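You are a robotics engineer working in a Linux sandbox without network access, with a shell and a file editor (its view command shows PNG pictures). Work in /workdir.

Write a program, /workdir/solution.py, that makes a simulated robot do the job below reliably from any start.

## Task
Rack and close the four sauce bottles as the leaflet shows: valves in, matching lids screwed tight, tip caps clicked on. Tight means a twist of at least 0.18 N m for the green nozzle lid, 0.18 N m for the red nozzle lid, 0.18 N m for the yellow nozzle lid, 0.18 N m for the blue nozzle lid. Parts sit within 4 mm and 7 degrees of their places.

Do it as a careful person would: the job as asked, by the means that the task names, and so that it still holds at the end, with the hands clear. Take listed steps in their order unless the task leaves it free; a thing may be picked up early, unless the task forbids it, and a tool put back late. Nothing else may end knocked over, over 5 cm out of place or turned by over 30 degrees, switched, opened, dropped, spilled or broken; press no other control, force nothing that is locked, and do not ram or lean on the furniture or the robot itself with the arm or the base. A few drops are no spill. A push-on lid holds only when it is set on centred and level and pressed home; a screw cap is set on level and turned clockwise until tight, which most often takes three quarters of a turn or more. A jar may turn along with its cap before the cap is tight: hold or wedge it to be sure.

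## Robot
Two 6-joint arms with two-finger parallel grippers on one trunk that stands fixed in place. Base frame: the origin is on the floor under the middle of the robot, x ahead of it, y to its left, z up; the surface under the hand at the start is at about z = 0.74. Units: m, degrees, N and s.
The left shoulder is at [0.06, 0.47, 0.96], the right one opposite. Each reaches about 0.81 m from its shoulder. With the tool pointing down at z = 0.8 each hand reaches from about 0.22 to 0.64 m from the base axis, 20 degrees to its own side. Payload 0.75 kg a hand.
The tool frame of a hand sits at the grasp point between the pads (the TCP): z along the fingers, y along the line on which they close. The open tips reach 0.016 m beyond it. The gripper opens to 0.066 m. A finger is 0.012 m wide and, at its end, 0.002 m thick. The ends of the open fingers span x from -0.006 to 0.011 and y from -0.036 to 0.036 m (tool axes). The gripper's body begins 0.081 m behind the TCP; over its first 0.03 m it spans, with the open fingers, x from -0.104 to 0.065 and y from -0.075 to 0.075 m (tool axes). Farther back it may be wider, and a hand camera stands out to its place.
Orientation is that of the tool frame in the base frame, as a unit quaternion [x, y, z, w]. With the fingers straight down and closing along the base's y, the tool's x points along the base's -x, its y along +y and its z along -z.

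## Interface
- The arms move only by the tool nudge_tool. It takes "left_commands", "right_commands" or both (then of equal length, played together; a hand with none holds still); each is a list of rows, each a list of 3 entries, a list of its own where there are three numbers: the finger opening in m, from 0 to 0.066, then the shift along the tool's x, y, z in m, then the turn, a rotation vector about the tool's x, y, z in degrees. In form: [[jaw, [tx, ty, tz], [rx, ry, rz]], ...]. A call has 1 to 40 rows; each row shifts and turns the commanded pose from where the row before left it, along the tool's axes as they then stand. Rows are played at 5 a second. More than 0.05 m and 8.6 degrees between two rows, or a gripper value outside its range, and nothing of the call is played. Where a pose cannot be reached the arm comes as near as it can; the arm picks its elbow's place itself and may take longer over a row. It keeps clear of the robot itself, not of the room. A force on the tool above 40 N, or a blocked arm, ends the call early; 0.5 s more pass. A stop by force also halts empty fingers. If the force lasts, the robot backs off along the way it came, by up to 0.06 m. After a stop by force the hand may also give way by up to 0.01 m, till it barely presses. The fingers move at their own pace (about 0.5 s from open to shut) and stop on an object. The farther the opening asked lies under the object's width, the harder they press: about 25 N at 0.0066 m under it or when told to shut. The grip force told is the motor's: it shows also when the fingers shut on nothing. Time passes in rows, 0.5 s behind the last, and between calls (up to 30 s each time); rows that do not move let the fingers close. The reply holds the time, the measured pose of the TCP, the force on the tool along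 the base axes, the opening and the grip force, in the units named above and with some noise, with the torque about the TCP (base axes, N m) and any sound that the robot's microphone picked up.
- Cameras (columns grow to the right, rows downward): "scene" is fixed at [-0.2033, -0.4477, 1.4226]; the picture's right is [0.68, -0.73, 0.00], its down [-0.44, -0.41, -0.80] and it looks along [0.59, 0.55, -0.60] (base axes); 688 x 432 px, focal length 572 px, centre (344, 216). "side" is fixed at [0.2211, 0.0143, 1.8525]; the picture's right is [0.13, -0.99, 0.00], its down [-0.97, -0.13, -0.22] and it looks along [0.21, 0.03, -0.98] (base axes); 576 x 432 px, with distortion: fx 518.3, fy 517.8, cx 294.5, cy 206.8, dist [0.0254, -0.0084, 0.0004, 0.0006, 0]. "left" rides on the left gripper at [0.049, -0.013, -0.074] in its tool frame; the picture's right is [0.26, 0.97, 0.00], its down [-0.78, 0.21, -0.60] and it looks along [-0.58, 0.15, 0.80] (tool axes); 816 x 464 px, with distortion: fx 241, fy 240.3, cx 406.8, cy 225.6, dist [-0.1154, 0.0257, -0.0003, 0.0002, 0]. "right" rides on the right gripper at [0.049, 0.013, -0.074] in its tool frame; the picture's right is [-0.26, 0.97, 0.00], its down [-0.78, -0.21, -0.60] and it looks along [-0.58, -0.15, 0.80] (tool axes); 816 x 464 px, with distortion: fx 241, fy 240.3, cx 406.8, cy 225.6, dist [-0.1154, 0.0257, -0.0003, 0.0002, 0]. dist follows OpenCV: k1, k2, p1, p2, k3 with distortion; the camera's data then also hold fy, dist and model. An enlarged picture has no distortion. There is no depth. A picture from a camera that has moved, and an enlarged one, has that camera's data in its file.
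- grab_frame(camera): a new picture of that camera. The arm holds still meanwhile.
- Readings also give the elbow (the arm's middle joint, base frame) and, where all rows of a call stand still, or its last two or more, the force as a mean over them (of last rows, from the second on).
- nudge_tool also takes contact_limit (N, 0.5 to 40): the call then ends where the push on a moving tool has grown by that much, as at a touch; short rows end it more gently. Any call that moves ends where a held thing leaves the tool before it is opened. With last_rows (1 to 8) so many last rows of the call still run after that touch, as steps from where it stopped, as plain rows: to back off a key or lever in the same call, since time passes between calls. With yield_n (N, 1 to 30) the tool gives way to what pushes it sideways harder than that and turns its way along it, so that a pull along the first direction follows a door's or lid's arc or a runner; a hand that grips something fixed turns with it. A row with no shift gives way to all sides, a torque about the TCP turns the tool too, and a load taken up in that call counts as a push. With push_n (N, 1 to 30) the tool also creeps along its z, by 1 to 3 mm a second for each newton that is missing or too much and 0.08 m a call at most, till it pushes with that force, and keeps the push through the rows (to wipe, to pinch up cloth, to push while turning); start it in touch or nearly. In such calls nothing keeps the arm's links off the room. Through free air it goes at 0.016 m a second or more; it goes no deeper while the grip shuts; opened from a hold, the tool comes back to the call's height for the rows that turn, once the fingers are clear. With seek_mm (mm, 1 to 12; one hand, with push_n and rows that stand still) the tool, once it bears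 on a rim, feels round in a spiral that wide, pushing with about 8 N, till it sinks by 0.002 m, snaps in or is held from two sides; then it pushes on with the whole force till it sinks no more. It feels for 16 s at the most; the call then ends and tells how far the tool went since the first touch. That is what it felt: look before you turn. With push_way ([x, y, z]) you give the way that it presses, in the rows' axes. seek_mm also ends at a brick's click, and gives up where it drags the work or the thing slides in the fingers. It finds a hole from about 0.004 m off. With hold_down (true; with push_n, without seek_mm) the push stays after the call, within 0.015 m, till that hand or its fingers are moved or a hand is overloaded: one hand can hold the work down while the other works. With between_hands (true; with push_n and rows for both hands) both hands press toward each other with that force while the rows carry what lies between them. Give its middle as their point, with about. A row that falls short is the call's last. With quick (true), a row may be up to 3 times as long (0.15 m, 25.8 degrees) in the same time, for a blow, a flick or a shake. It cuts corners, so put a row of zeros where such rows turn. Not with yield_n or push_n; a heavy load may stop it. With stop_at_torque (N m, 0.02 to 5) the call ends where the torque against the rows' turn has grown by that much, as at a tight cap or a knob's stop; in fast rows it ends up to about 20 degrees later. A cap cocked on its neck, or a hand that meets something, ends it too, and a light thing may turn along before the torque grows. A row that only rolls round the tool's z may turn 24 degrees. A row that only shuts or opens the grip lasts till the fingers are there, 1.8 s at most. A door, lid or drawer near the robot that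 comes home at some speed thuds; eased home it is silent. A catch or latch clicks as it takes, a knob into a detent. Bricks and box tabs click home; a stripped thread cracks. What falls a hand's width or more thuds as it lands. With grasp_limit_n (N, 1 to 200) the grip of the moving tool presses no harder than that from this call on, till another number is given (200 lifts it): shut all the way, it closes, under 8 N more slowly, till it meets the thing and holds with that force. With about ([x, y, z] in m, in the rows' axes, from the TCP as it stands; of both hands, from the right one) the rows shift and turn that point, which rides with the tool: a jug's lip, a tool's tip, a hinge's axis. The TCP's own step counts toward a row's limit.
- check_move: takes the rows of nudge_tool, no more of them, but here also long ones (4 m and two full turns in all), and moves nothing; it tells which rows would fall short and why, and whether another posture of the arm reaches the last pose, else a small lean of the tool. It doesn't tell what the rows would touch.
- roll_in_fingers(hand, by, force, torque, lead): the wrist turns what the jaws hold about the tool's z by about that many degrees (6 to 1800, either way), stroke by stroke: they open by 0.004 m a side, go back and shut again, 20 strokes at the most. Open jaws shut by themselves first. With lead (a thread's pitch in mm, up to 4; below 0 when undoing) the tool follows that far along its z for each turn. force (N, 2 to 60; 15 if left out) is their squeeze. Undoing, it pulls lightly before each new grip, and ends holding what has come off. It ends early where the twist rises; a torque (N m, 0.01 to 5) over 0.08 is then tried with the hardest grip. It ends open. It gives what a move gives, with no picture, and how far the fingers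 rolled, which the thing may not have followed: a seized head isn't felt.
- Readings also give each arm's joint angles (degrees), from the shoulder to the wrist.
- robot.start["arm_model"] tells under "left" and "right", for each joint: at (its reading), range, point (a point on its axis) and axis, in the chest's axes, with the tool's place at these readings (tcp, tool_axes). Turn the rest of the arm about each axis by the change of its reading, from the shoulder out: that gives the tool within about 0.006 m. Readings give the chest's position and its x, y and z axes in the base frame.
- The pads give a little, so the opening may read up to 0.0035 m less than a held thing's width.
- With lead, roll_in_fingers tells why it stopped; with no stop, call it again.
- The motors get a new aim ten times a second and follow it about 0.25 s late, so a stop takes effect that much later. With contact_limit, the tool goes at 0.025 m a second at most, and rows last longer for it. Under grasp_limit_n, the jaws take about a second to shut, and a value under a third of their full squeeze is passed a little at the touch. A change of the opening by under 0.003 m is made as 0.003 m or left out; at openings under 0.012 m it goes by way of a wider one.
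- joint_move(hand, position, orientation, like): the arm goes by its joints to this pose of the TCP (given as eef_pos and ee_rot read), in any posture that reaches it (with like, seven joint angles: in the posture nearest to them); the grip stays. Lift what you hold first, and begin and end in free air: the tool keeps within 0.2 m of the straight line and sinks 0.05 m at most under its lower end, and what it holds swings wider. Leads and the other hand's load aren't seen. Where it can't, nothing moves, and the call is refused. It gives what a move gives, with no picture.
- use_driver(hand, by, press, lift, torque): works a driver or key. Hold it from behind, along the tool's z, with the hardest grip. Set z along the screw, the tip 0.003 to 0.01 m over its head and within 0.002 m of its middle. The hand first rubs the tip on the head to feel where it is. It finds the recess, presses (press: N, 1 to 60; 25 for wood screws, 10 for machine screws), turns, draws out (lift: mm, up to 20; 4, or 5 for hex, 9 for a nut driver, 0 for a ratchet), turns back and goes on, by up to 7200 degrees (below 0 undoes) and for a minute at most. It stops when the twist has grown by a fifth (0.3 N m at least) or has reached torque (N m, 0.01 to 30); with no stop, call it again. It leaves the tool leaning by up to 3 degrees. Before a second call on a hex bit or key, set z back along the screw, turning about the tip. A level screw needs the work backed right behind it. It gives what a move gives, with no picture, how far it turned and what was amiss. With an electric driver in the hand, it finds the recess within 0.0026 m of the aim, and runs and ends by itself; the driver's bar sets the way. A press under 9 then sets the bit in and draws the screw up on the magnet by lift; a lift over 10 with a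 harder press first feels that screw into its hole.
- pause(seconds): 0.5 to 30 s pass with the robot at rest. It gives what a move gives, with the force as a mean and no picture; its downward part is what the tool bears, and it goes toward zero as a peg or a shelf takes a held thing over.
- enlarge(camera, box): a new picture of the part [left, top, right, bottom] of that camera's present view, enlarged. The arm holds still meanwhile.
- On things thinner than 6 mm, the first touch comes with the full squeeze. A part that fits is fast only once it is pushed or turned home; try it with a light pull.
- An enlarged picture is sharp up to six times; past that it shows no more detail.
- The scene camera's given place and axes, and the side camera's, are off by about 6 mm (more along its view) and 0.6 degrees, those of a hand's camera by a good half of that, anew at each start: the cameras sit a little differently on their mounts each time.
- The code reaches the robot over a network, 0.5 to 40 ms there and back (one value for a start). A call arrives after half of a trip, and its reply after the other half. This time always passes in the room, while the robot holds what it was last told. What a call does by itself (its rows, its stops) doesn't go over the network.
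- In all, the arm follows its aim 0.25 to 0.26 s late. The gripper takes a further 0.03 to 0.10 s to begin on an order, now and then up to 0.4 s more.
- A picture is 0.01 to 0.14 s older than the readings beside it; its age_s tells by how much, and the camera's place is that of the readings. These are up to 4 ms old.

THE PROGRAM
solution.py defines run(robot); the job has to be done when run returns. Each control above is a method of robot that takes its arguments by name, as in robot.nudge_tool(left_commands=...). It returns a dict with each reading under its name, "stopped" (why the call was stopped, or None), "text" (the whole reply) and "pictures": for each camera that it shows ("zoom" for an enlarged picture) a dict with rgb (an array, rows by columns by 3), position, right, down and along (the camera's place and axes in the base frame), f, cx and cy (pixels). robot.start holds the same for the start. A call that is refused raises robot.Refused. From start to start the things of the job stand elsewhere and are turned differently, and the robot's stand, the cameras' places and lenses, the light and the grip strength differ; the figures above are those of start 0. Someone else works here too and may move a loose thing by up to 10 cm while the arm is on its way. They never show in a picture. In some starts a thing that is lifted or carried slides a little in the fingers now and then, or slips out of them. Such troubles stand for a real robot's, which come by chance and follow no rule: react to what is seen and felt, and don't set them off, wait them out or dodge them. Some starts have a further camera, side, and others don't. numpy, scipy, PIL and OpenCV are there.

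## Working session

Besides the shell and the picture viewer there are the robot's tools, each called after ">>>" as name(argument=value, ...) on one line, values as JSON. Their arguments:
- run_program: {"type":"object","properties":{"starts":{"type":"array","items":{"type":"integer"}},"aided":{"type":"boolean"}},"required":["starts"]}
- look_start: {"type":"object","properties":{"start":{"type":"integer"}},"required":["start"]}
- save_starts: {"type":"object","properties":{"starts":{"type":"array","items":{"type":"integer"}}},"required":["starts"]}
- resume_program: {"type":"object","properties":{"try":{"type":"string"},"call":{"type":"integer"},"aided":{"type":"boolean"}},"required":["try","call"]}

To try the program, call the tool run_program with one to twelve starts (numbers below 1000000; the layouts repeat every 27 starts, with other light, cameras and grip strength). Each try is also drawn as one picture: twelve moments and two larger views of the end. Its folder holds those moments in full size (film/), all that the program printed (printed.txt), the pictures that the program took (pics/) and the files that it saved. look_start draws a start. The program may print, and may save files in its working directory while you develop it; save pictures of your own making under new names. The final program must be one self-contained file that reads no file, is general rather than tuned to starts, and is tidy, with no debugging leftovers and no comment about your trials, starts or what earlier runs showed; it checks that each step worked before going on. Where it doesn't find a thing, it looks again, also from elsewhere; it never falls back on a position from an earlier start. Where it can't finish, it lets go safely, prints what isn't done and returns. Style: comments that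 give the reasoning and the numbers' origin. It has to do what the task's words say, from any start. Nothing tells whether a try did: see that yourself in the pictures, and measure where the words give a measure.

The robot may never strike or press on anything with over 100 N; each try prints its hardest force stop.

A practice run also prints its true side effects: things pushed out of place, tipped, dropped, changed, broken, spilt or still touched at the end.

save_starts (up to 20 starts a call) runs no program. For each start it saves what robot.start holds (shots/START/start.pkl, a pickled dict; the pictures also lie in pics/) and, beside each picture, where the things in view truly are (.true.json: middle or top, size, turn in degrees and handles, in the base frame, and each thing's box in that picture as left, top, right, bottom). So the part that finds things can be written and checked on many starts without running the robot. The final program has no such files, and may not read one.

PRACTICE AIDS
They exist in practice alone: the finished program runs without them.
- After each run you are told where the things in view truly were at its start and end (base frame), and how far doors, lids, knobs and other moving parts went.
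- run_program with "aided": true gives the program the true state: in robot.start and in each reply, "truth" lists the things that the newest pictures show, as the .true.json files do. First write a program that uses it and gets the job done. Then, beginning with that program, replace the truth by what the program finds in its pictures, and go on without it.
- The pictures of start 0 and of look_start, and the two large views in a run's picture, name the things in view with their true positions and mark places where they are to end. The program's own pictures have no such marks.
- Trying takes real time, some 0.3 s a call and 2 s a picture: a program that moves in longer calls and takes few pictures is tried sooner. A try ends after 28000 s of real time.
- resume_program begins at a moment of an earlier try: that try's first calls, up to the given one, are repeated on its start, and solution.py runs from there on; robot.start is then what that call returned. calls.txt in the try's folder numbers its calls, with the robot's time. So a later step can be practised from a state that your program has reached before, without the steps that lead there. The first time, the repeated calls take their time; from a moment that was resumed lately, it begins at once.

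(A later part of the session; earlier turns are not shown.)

```bash
cd /workdir; ls -la; cat build.sh; wc -l src/*.py exp/*.py *.py
```

```text
total 468
drwxr-xr-x  9 agent agent   4096 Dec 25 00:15 .
drwxr-xr-x 22 root  root    4096 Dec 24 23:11 ..
-rw-r--r--  1 agent agent  33343 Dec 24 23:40 ba.pkl
-rw-r--r--  1 agent agent   7880 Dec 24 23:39 ba.py
-rwxr-xr-x  1 agent agent     80 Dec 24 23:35 build.sh
-rw-r--r--  1 agent agent   2686 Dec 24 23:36 dev.py
drwxr-xr-x  2 agent agent   4096 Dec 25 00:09 exp
-rw-r--r--  1 agent agent   5215 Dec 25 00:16 fingers.pkl
-rw-r--r--  1 agent agent  37252 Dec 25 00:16 lib.py
-rw-r--r--  1 agent agent    691 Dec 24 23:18 mont.py
drwxr-xr-x  2 agent agent   4096 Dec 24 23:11 pics
-rw-r--r--  1 agent agent   1107 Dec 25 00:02 plot.py
-rw-r--r--  1 agent agent   2390 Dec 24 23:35 prof_init.pkl
-rw-r--r--  1 agent agent   1638 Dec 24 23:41 racks.pkl
drwxr-xr-x 18 agent agent   4096 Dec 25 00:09 runs
drwxr-xr-x 29 agent agent   4096 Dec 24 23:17 shots
-rw-r--r--  1 agent agent  37252 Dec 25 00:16 solution.py
drwxr-xr-x  2 agent agent   4096 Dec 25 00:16 src
drwxr-xr-x  3 agent agent   4096 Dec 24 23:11 start0
-rw-r--r--  1 agent agent   2079 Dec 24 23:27 t1.py
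-rw-r--r--  1 agent agent   1056 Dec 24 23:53 t10.py
-rw-r--r--  1 agent agent    497 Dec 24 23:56 t11.py
-rw-r--r--  1 agent agent    418 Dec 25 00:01 t12.py
-rw-r--r--  1 agent agent    377 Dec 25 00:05 t13.py
-rw-r--r--  1 agent agent    615 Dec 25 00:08 t14.py
-rw-r--r--  1 agent agent   1128 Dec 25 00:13 t15.py
-rw-r--r--  1 agent agent    916 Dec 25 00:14 t16.py
-rw-r--r--  1 agent agent    804 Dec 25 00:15 t17.py
-rw-r--r--  1 agent agent   1323 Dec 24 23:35 t2.py
-rw-r--r--  1 agent agent    834 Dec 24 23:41 t3.py
-rw-r--r--  1 agent agent   1857 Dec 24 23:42 t4.py
-rw-r--r--  1 agent agent    989 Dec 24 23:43 t5.py
-rw-r--r--  1 agent agent   1247 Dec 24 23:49 t6.py
-rw-r--r--  1 agent agent   2314 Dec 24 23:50 t7.py
-rw-r--r--  1 agent agent   2299 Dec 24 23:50 t8.py
-rw-r--r--  1 agent agent   3552 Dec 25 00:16 t9.py
drwxr-xr-x  2 agent agent   4096 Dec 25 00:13 v
-rw-r--r--  1 agent agent 206274 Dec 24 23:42 wide.pkl
#!/bin/bash
cd /workdir; cat src/*.py > lib.py; cat src/*.py "$@" > solution.py
    68 src/a_geom.py
   176 src/b_shapes.py
   259 src/c_vision.py
   252 src/d_arm.py
    52 exp/base.py
    25 exp/devwrap.py
    23 exp/e1.py
    27 exp/e2.py
    26 exp/e3.py
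    18 exp/e4.py
    25 exp/e5.py
    23 exp/e6.py
    23 exp/e7.py
    42 exp/e8.py
   100 ba.py
    48 dev.py
   755 lib.py
    15 mont.py
    16 plot.py
   755 solution.py
    40 t1.py
    18 t10.py
     9 t11.py
     6 t12.py
     9 t13.py
    11 t14.py
    13 t15.py
    14 t16.py
    11 t17.py
    15 t2.py
    15 t3.py
    28 t4.py
    19 t5.py
    21 t6.py
    39 t7.py
    38 t8.py
    59 t9.py
  3093 total
```

```bash
cd /workdir; cat src/a_geom.py src/b_shapes.py
```

```text
import itertools

import cv2
import numpy as np
from scipy.spatial import ConvexHull
from scipy.spatial.transform import Rotation

MM = 0.001
UP = np.array([0.0, 0.0, 1.0])
TABLE = 0.74


# ---------------------------------------------------------------- rigid poses

def turn(vector):
    """Rotation matrix of a rotation vector in radians."""
    return cv2.Rodrigues(np.asarray(vector, float))[0]


def turn_vector(matrix):
    return Rotation.from_matrix(matrix).as_rotvec()


def pose(place=(0, 0, 0), axes=None):
    out = np.eye(4)
    out[:3, 3] = place
    if axes is not None:
        out[:3, :3] = axes
    return out


def level(x, y, z=TABLE, yaw=0.0):
    """Pose of an upright thing; yaw in radians."""
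    return pose((x, y, z), turn((0, 0, yaw)))


def inv(frame):
    return pose(-frame[:3, :3].T @ frame[:3, 3], frame[:3, :3].T)


def carry(frame, points):
    return np.asarray(points, float) @ frame[:3, :3].T + frame[:3, 3]


def twist(delta):
    """Pose of a shift (first three numbers) and a rotation vector (last three)."""
    return pose(delta[:3], turn(delta[3:]))


def untwist(frame):
    return np.r_[frame[:3, 3], turn_vector(frame[:3, :3])]


def unit(vector):
    return vector / (np.linalg.norm(vector, axis=-1, keepdims=True) + 1e-12)


def lean(frame):
    """Degrees between a frame's z and the vertical."""
    return np.degrees(np.arccos(np.clip(frame[2, 2], -1, 1)))


def tool_axes(heading, tilt):
    """Tool axes with level jaws, tilted from straight down toward the heading (degrees)."""
    a, t = np.radians([heading, tilt])
    z = np.array([np.sin(t) * np.cos(a), np.sin(t) * np.sin(a), -np.cos(t)])
    y = np.array([-np.sin(a), np.cos(a), 0.0])
    return np.column_stack([np.cross(y, z), y, z])


# --------------------------------------------------------------------- shapes
# Every shape gives edges(eye): points and tangents of its edges as seen from
# eye, and hides(eye, points): which points it covers. All in its own frame.

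def line_edges(a, b, step):
    a, b = np.asarray(a, float), np.asarray(b, float)
    count = max(2, int(np.linalg.norm(b - a) / step))
    share = (np.arange(count)[:, None] + 0.5) / count
    return a + share * (b - a), np.tile(unit(b - a), (count, 1))


def ring_edges(centre, radius, step):
    angle = np.linspace(0, 2 * np.pi, max(12, int(2 * np.pi * radius / step)), endpoint=False)
    c, s = np.cos(angle), np.sin(angle)
    return np.add(centre, radius * np.c_[c, s, 0 * c]), np.c_[-s, c, 0 * c]


def loop_edges(corners, step):
    return [line_edges(a, b, step) for a, b in zip(corners, np.roll(corners, -1, axis=0))]


def join(edges):
    return np.vstack([e[0] for e in edges]), np.vstack([e[1] for e in edges])


class Round:
    """A body of revolution. profile: (radius, height) from the foot up;
    rings: the circles that show as edges; bore: one inside its mouth; all in mm."""

    def __init__(self, profile, rings, bore=None):
        self.bore = None if bore is None else np.array(bore) * MM
        self.profile = np.array(profile, float) * MM
        self.rings = np.array(rings, float) * MM
        self.radius = self.profile[:, 0].max()
        self.height = self.profile[-1, 1]

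    def edges(self, eye, step):
        found = [ring_edges((0, 0, z), r, step) for r, z in self.rings]
        far, bearing = np.hypot(eye[0], eye[1]), np.arctan2(eye[1], eye[0])
        for (r0, z0), (r1, z1) in zip(self.profile, self.profile[1:]):
            if z1 - z0 < 1.5 * MM:
                continue
            # The outline of a cone lies where its normal is square to the line of sight.
            cosine = (r0 + (r1 - r0) / (z1 - z0) * (eye[2] - z0)) / max(far, 1e-9)
            if abs(cosine) < 1:
                for angle in (bearing - np.arccos(cosine), bearing + np.arccos(cosine)):
                    c, s = np.cos(angle), np.sin(angle)
                    found.append(line_edges((r0 * c, r0 * s, z0), (r1 * c, r1 * s, z1), step))
        points, tangents = join(found)
        seen = ~self.hides(eye, points, -0.08 * MM)
        found = [(points[seen], tangents[seen])]
        if self.bore is not None and eye[2] > self.height:
            points, tangents = ring_edges((0, 0, self.bore[1]), self.bore[0], step)
            mouth = points + (eye - points) * (self.height - self.bore[1]) / (eye[2] - self.bore[1])
            seen = np.hypot(mouth[:, 0], mouth[:, 1]) < self.bore[0] + 1 * MM
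            found.append((points[seen], tangents[seen]))
        return join(found)

    def hides(self, eye, points, margin):
        ray = eye - points
        rise = np.where(np.abs(ray[:, 2]) < 1e-9, 1e-9, ray[:, 2])
        hidden = np.zeros(len(points), bool)
        for (r0, z0), (r1, z1) in zip(self.profile, self.profile[1:]):
            if z1 - z0 < 0.2 * MM:
                continue
            ends = (np.array([[z0 - margin], [z1 + margin]]) - points[:, 2]) / rise
            first, last = np.maximum(ends.min(0), 0), np.minimum(ends.max(0), 1)
            slope = (r1 - r0) / (z1 - z0)
            radius, growth = r0 + margin + slope * (points[:, 2] - z0), slope * rise
            # Squared distance from the axis less squared radius is a parabola along the ray.
            a = (ray[:, :2] ** 2).sum(1) - growth ** 2
            b = (points[:, :2] * ray[:, :2]).sum(1) - radius * growth
            c = (points[:, :2] ** 2).sum(1) - radius ** 2
            for t in (first, last, np.clip(-b / np.where(a > 1e-12, a, 1e-12), first, last)):
                hidden |= (first < last) & (a * t * t + 2 * b * t + c < 0)
        return hidden


class Slab:
    """A flat part: an outline (counter-clockwise), round holes (x, y, radius)
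    and printed rectangles (x0, x1, y0, y1) on its top, all in mm."""

    def __init__(self, outline, height, holes=(), prints=(), walls=True):
        self.outline = np.array(outline, float) * MM
        self.height = height * MM
        self.holes = np.array(holes, float).reshape(-1, 3) * MM
        self.prints = np.array(prints, float).reshape(-1, 4) * MM
        self.walls = walls

    def edges(self, eye, step):
        found = []
        for z in (self.height, 0.0) if self.walls else (self.height,):
            found += loop_edges(np.c_[self.outline, np.full(len(self.outline), z)], step)
            found += [ring_edges((x, y, z), r, step) for x, y, r in self.holes]
        for x0, x1, y0, y1 in self.prints:
            corners = np.c_[[x0, x1, x1, x0], [y0, y0, y1, y1], np.full(4, self.height)]
            found += loop_edges(corners, step)
        points, tangents = join(found)
        seen = ~self.hides(eye, points, -0.1 * MM)
        return points[seen], tangents[seen]

    def covers(self, xy, margin):
        inside = np.zeros(len(xy), bool)
        # Each outline here is a union of rectangles that straddle the x axis' line y = 0.
        for half in np.unique(np.abs(self.outline[:, 1])):
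            xs = self.outline[np.abs(self.outline[:, 1]) >= half, 0]
            inside |= ((np.abs(xy[:, 1]) < half + margin)
                       & (xy[:, 0] > xs.min() - margin) & (xy[:, 0] < xs.max() + margin))
        for x, y, r in self.holes:
            inside &= np.hypot(xy[:, 0] - x, xy[:, 1] - y) > r - margin
        return inside

    def hides(self, eye, points, margin):
        ray = eye - points
        rise = np.where(np.abs(ray[:, 2]) < 1e-9, 1e-9, ray[:, 2])
        hidden = np.zeros(len(points), bool)
        for z in np.array([0.02, 0.25, 0.5, 0.75, 0.98]) * self.height:
            t = (z - points[:, 2]) / rise
            hidden |= (t > 0) & (t < 1) & self.covers(points[:, :2] + t[:, None] * ray[:, :2], margin)
        return hidden


class Block:
    """A convex body given by its corners, with the lines (two ends each) that show as edges; in mm."""

    def __init__(self, corners, lines=()):
        self.corners = np.array(corners, float) * MM
        self.planes = np.unique(ConvexHull(self.corners).equations.round(7), axis=0)
        self.lines = np.array(lines, float) * MM

    def edges(self, eye, step):
        return join([line_edges(a, b, step) for a, b in self.lines])

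    def hides(self, eye, points, margin):
        depth = points @ self.planes[:, :3].T + self.planes[:, 3] - margin
        rate = (eye - points) @ self.planes[:, :3].T
        t = -depth / np.where(np.abs(rate) < 1e-12, 1e-12, rate)
        enter = np.where(rate < 0, t, 0).max(1)
        leave = np.where(rate >= 0, t, 1).min(1)
        return np.maximum(enter, 0) < np.minimum(leave, 1)


# The parts' sizes in mm, measured in enlarged pictures from several sides.
BOTTLE = Round([(27.5, 0), (27.5, 106.1), (21, 117.4), (21, 133.3), (20.1, 134)],
               [(27.5, 0), (27.5, 91.9), (27.5, 106.1), (21, 117.4), (21, 133.3), (18.5, 134)], bore=(17, 132.5))
VALVE = Round([(16, 0), (16.5, 8.9), (20.6, 8.9), (20.6, 10.9), (7, 10.9), (7, 20.9), (6, 21.9)],
              [(16, 0), (20.6, 8.9), (20.6, 10.9), (7, 10.9), (7, 20.9), (6, 21.9)])
LID = Round([(25.3, 0), (25.3, 16.8), (24.6, 17.8), (13.45, 17.8), (11.1, 27.4), (4, 41.9), (4, 51), (2.6, 52.9)],
            [(25.3, 0), (25.3, 16.8), (24.6, 17.8), (13.45, 17.8), (4, 41.9), (2.6, 52.9)])
CAP = Round([(7.95, 0), (7.95, 10.1), (7.1, 18.3), (6.3, 19)], [(7.95, 0), (7.1, 18.3)])
POST = Round([(7.9, 0), (7.9, 42.5), (4.45, 42.5), (4.45, 57.2), (2.5, 61)], [(7.9, 0), (7.9, 42.5)])

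# The rack's frame: on the table midway between the posts, y along them, x away from the robot.
SLOTS = np.array([108, 36, -36, -108]) * MM
POSTS = np.array([162, -162]) * MM
BASE = Slab([(-61.6, -177.5), (41.3, -177.5), (41.3, 177.5), (-61.6, 177.5)], 9,
            prints=[(-59.3, -40.7, y - 33, y + 33) for y in SLOTS / MM], walls=False)
PLATE = Slab([(-35.9, -144), (-14.9, -144), (-14.9, -178), (14.9, -178), (14.9, -144), (35.9, -144),
              (35.9, 144), (14.9, 144), (14.9, 178), (-14.9, 178), (-14.9, 144), (-35.9, 144)], 10,
             holes=[(0, y, 28.45) for y in SLOTS / MM] + [(0, y, 5.2) for y in POSTS / MM])

# The leaflet: an A3 card that leans back by 30 degrees on a prop, from the middle of its foot.
CARD = [(0, 210, 0), (0, -210, 0), (148.5, -210, 257), (148.5, 210, 257)]
LEAFLET = Block(CARD + [(180, 210, 0), (180, -210, 0)], [(CARD[k - 1], CARD[k]) for k in range(4)])


def finger(side, sections):
    """A piece of a shut finger from its sections (z, least x, most x, least y, most y) in the tool's frame."""
    return side, Block([(x, side * y, z) for z, x0, x1, y0, y1 in sections for x in (x0, x1) for y in (y0, y1)])


# What the fingers hide from the hand's camera: a blade and a thick root each.
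FINGERS = [finger(side, sections) for side in (1, -1) for sections in (
    [(16, -1.3, 8.7, 0, 2.3), (-40, -23, 19, 6, 25)], [(-36, -24, 21, 5, 29), (-50, -30, 27, 6, 31), (-80, -30, 27, 6, 31)])]
```

```bash
cd /workdir; cat src/c_vision.py
```

```text
# --------------------------------------------------------------------- vision

COLOURS = ("green", "red", "yellow", "blue")
# Middle and half width of each colour's hue in degrees, after grey balance.
HUES = {"green": (130, 35), "red": (357, 13), "yellow": (45, 10), "blue": (226, 18), "orange": (23, 10)}


class View:
    """A picture, its lens, and where its camera is believed to be (eye)."""

    def __init__(self, picture, eye=None, gains=None):
        self.rgb = np.asarray(picture["rgb"])[:, :, :3].astype(np.float32)
        self.size = np.array(self.rgb.shape[1::-1])
        self.focal = np.array([picture["f"], picture.get("fy", picture["f"])], float)
        # The given centre counts from the picture's corner, arrays from the first pixel's middle.
        self.centre = np.array([picture["cx"], picture["cy"]], float) - 0.5
        self.dist = np.array(picture["dist"], float) if picture.get("dist") is not None else np.zeros(5)
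        self.told = pose(picture["position"], Rotation.from_matrix(np.column_stack(
            [picture["right"], picture["down"], picture["along"]])).as_matrix())
        self.eye = self.told if eye is None else eye
        self.gains = np.ones(3, np.float32) if gains is None else gains
        self.smooth = cv2.GaussianBlur(self.rgb, (0, 0), 0.8)

    def pixels(self, local):
        """Pixels of points in the camera's frame; far outside the picture for those behind it."""
        xy = local[:, :2] / np.maximum(local[:, 2:], 1e-3)
        r2 = (xy ** 2).sum(1, keepdims=True)
        k1, k2, p1, p2, k3 = self.dist
        x, y, r = xy[:, :1], xy[:, 1:], np.minimum(r2, 6.0)
        bent = xy * (1 + r * (k1 + r * (k2 + r * k3))) + (r2 < 6) * np.hstack(
            [2 * p1 * x * y + p2 * (r + 2 * x * x), p1 * (r + 2 * y * y) + 2 * p2 * x * y])
        return np.where(local[:, 2:] > 1e-3, bent * self.focal + self.centre, -1e5)

    def project(self, points):
        return self.pixels(carry(inv(self.eye), np.atleast_2d(points)))

    def rays(self, uv):
        """Unit lines of sight through pixels, in the camera's frame."""
        lens = np.array([[self.focal[0], 0, self.centre[0]], [0, self.focal[1], self.centre[1]], [0, 0, 1]])
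        xy = cv2.undistortPointsIter(np.array(uv, float).reshape(-1, 1, 2), lens, self.dist, None, None,
                                     (cv2.TERM_CRITERIA_COUNT, 30, 0))[:, 0]
        return unit(np.c_[xy, np.ones(len(xy))])

    def at_height(self, uv, z):
        rays = self.rays(uv) @ self.eye[:3, :3].T
        return self.eye[:3, 3] + rays * (z - self.eye[2, 3]) / np.minimum(rays[:, 2:], -1e-3)

    def inside(self, uv, border=3):
        return ((uv > border) & (uv < self.size - 1 - border)).all(1)

    def sample(self, image, uv):
        grid = uv.astype(np.float32).reshape(len(uv), -1, 2)
        return cv2.remap(image, grid[..., 0], grid[..., 1], cv2.INTER_LINEAR, borderMode=cv2.BORDER_REPLICATE)

    def balance(self, points):
        """Set the gains that make the bare table, seen at most of these points, grey."""
        uv = self.project(points)
        uv = uv[self.inside(uv)]
        if len(uv) > 30:
            seen = self.sample(self.smooth, uv)[:, 0]
            bright = seen[seen.sum(1) >= np.percentile(seen.sum(1), 45)] + 1
            tint = np.median(bright / bright.mean(1, keepdims=True), axis=0)
            self.gains = (1 / tint).astype(np.float32)

    def mask(self, colour):
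        """1 where the picture has that colour, else 0."""
        if not hasattr(self, "hsv"):
            self.hsv = cv2.cvtColor(self.smooth * self.gains / 255, cv2.COLOR_RGB2HSV)
        middle, width = HUES[colour]
        hue, saturation, value = cv2.split(self.hsv)
        return ((np.abs((hue - middle + 180) % 360 - 180) < width) & (saturation > 0.33)
                & (saturation * value > 0.05)).astype(np.float32)


def visible_edges(view, frame, bodies, blockers, spacing):
    """Edge points and tangents of bodies ((shape, pose) in frame) that the view can show."""
    eye = view.eye[:3, 3]
    placed = [(shape, frame @ at) for shape, at in bodies]
    found = []
    for index, (shape, at) in enumerate(placed):
        local = carry(inv(at), eye)
        distance = max(0.05, np.linalg.norm(local - UP * getattr(shape, "height", 0) / 2))
        step = spacing * min(distance, 0.25 * distance + 0.75 * abs(local[2]) + 0.03) / view.focal[0]
        points, tangents = shape.edges(local, max(step, 0.25 * MM))
        points, tangents = carry(at, points), tangents @ at[:3, :3].T
        keep = view.inside(view.project(points))
        points, tangents = points[keep], tangents[keep]
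        others = [(b, -0.3 * MM) for k, b in enumerate(placed) if k != index] + [(b, 0.8 * MM) for b in blockers]
        for (other, other_at), margin in others:
            if len(points):
                back = inv(other_at)
                keep = ~other.hides(carry(back, eye), carry(back, points), margin)
                points, tangents = points[keep], tangents[keep]
        found.append((points, tangents))
    points, tangents = join(found)
    return carry(inv(frame), points), tangents @ frame[:3, :3]


def edge_normals(view, frame, points, tangents):
    uv = view.project(carry(frame, points))
    along = unit(view.project(carry(frame, points + 1e-4 * tangents)) - uv)
    return uv, along, along[:, ::-1] * [1, -1]


def edge_candidates(view, uv, along, across, reach):
    """Offsets and strengths of the colour edges within reach pixels across each point."""
    offsets = np.arange(-reach - 2, reach + 3.0)
    line = uv[:, None] + offsets[None, :, None] * across[:, None]
    colour = sum(view.sample(view.smooth, line + k * along[:, None]) for k in (-1.5, 0, 1.5)) / 3
    # The square root evens out the contrast of bright and of dim pictures.
    slope = np.linalg.norm(colour[:, 2:] - colour[:, :-2], axis=2) / np.sqrt(colour.mean(2)[:, 1:-1] + 30)
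    left, middle, right = slope[:, :-2], slope[:, 1:-1], slope[:, 2:]
    peak = (middle >= left) & (middle > right)
    where = offsets[2:-2] + 0.5 * (left - right) / np.minimum(left - 2 * middle + right, -1e-6) * peak
    noise = max(0.12, 1.5 * np.median(slope))
    return where, peak * np.clip((middle - noise) / (middle + 3 * noise), 0, 1)


class Fit:
    """A fitted pose, the share of the edge points that were met, their number,
    and the pose's covariance in its own axes."""

    def __init__(self, frame, share=0.0, count=0, covariance=None):
        self.frame, self.share, self.count = frame, share, count
        self.covariance = np.eye(6) if covariance is None else covariance


def refine(view, frame, bodies, spread, blockers=(), reach=6, prior=None):
    """Fit the pose of a rigid group of bodies to the picture's edges. spread: how far it
    may lie from the prior pose, along and about its own axes (m, radians)."""
    prior = frame if prior is None else prior
    stiffness = np.diag(1 / np.square(spread))
    fit = Fit(frame)
    for width in (reach / 2, max(reach / 4, 1), 1.0):
        points, tangents = visible_edges(view, frame, bodies, blockers, 3)
        if len(points) < 12:
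            return Fit(frame)
        keep = np.linspace(0, len(points) - 1, min(len(points), 900)).astype(int)
        points, tangents = points[keep], tangents[keep]
        uv, along, across = edge_normals(view, frame, points, tangents)
        where, strength = edge_candidates(view, uv, along, across, int(2 * width + 2))

        def shift(at):
            return ((view.project(carry(at, points)) - uv) * across).sum(1)

        slopes = np.column_stack([shift(frame @ twist(1e-5 * axis)) / 1e-5 for axis in np.eye(6)])
        for sigma in np.linspace(width, max(0.6, width / 2), 6):
            # Each point is drawn to its candidates by their strength and nearness, or to none.
            gaps = where - shift(frame)[:, None]
            pull = strength * np.exp(-0.5 * (gaps / sigma) ** 2)
            total = pull.sum(1) + 1e-9
            # Neighbouring points share their errors, so about 60 count as independent.
            weight = total / (total + 0.1) / sigma ** 2 * min(1, 60 / len(points)) * 4
            normal = slopes.T @ (weight[:, None] * slopes) + stiffness
            force = slopes.T @ (weight * (pull * gaps).sum(1) / total) - stiffness @ untwist(inv(prior) @ frame)
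            frame = frame @ twist(np.linalg.solve(normal, force))
        met = ((np.abs(where - shift(frame)[:, None]) < 1.3) & (strength > 0.1)).any(1)
        fit = Fit(frame, met.mean(), int(met.sum()), np.linalg.inv(normal))
    return fit


def search(view, frame, bodies, blockers, reach, depth=0.0, colour=None):
    """The pose, shifted by up to reach across the line of sight and depth along it,
    at which the bodies' edges best meet edges of the same direction (and colour)."""
    points, tangents = visible_edges(view, frame, bodies, blockers, 6)
    if len(points) < 10:
        return frame
    keep = np.linspace(0, len(points) - 1, min(len(points), 160)).astype(int)
    points, tangents = points[keep], tangents[keep]
    sight = carry(frame, points.mean(0)) - view.eye[:3, 3]
    distance = np.linalg.norm(sight)
    grain = max(1.0, reach * view.focal[0] / distance / 14)
    maps = direction_maps(view, grain, colour)
    across = edge_normals(view, frame, points, tangents)[2]
    bins = np.rint(np.arctan2(across[:, 1], across[:, 0]) / np.pi * len(maps)).astype(int) % len(maps)
    sight = sight / distance
    side = unit(np.cross(sight, view.eye[:3, 1]))
    step = grain * distance / view.focal[0]
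    extent = np.ptp(carry(frame, points), axis=0).max() / 2
    deeper = step * distance / extent
    grid = np.arange(-int(reach / step), int(reach / step) + 1) * step
    depths = np.arange(-int(depth / deeper + 0.5), int(depth / deeper + 0.5) + 1) * deeper
    moves = np.array(list(itertools.product(grid, grid, depths))) @ np.array([side, np.cross(sight, side), sight])
    uv = view.project((carry(frame, points)[None] + moves[:, None]).reshape(-1, 3))
    cells = np.rint((uv + 0.5) / grain - 0.5).astype(int).reshape(len(moves), -1, 2)
    valid = ((cells >= 0) & (cells < maps.shape[:0:-1])).all(2)
    cells *= valid[..., None]
    score = np.where(valid, maps[bins, cells[..., 1], cells[..., 0]], 0.15).mean(1)
    score -= 0.03 * (np.linalg.norm(moves, axis=1) / max(reach, depth)) ** 2
    return pose(moves[score.argmax()]) @ frame


def direction_maps(view, grain, colour):
    """For eight directions, how plainly an edge runs across each cell of grain pixels."""
    def shrunk(image):
        return cv2.resize(image, None, fx=1 / grain, fy=1 / grain, interpolation=cv2.INTER_AREA)

    image = np.sqrt(shrunk(view.smooth) + 30)
    gx, gy = cv2.Sobel(image, -1, 1, 0, scale=0.25), cv2.Sobel(image, -1, 0, 1, scale=0.25)
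    maps = []
    for angle in np.arange(8) * np.pi / 8:
        c, s = np.cos(angle), np.sin(angle)
        clear = np.maximum(np.linalg.norm(c * gx + s * gy, axis=2) - np.linalg.norm(c * gy - s * gx, axis=2), 0)
        maps.append(clear / (clear + 0.6))
    maps = np.array(maps, np.float32)
    if colour:
        near = cv2.dilate(shrunk(view.mask(colour)), np.ones((3, 3)))
        maps *= 0.3 + 0.7 * near
    return maps


def blobs(view, colour, least=4):
    """Middle (pixels) and area of each patch of that colour; lettering on labels is closed over."""
    mask = cv2.morphologyEx(view.mask(colour).astype(np.uint8), cv2.MORPH_CLOSE, np.ones((3, 3)))
    found = []
    for contour in cv2.findContours(mask, cv2.RETR_EXTERNAL, cv2.CHAIN_APPROX_NONE)[0]:
        moments = cv2.moments(cv2.convexHull(contour))
        if moments["m00"] >= least:
            found.append((moments["m10"] / moments["m00"], moments["m01"] / moments["m00"], moments["m00"]))
    return np.array(found).reshape(-1, 3)


def align_to_marks(view, marks, shift=0.02, tilt=0.07):
    """The camera pose at which coloured patches best meet the marks (colour, place, area),
    and how many of them are met. The pose may be off by shift (m) and tilt (radians)."""
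    patches = {colour: blobs(view, colour) for colour in {m[0] for m in marks}}
    places = np.array([m[1] for m in marks])
    pairs, seen = [], []
    for index, (colour, place, area) in enumerate(marks):
        sight = carry(inv(view.eye), place)
        if len(patches[colour]) and view.inside(view.project(place), -30)[0]:
            rays = view.rays(patches[colour][:, :2])
            # Solid angles: a pixel off the axis sees less, and the lens' barrel gives some of it back.
            ratio = patches[colour][:, 2] / view.focal.prod() * rays[:, 2] ** 2 / (area / (sight @ sight))
            near = rays @ unit(sight) > np.cos(2 * tilt + 2 * shift / np.linalg.norm(sight))
            for ray in rays[near & (ratio > 0.15) & (ratio < 3)]:
                pairs.append(index)
                seen.append(ray)
    best = (0.0, 0, view.eye)
    pairs, seen = np.array(pairs, int), np.array(seen)
    stiffness = np.diag(np.repeat([shift, tilt], 3) ** -2.0)
    for first in range(len(pairs)):
        delta, weight = np.zeros(6), np.eye(len(pairs))[first]
        for width in (0.06, 0.05, 0.04, 0.03, 0.02, 0.02, 0.02):
            def misses(d):
                return unit(carry(inv(view.eye @ twist(d)), places[pairs])) - seen
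            miss = misses(delta)
            slopes = np.stack([(misses(delta + 1e-5 * axis) - miss) / 1e-5 for axis in np.eye(6)], 2)
            normal = np.einsum("n,nia,nib->ab", weight, slopes, slopes) / 0.015 ** 2 + stiffness
            delta = delta - np.linalg.solve(
                normal, np.einsum("n,nia,ni->a", weight, slopes, miss) / 0.015 ** 2 + stiffness @ delta)
            weight = np.exp(-0.5 * (misses(delta) ** 2).sum(1) / width ** 2)
        met = np.array([weight[pairs == index].max() for index in set(pairs)])
        score = met.sum() - 0.1 * delta @ stiffness @ delta
        if score > best[0]:
            best = (score, int((met > 0.4).sum()), view.eye @ twist(delta))
    return best[2], best[1]
```

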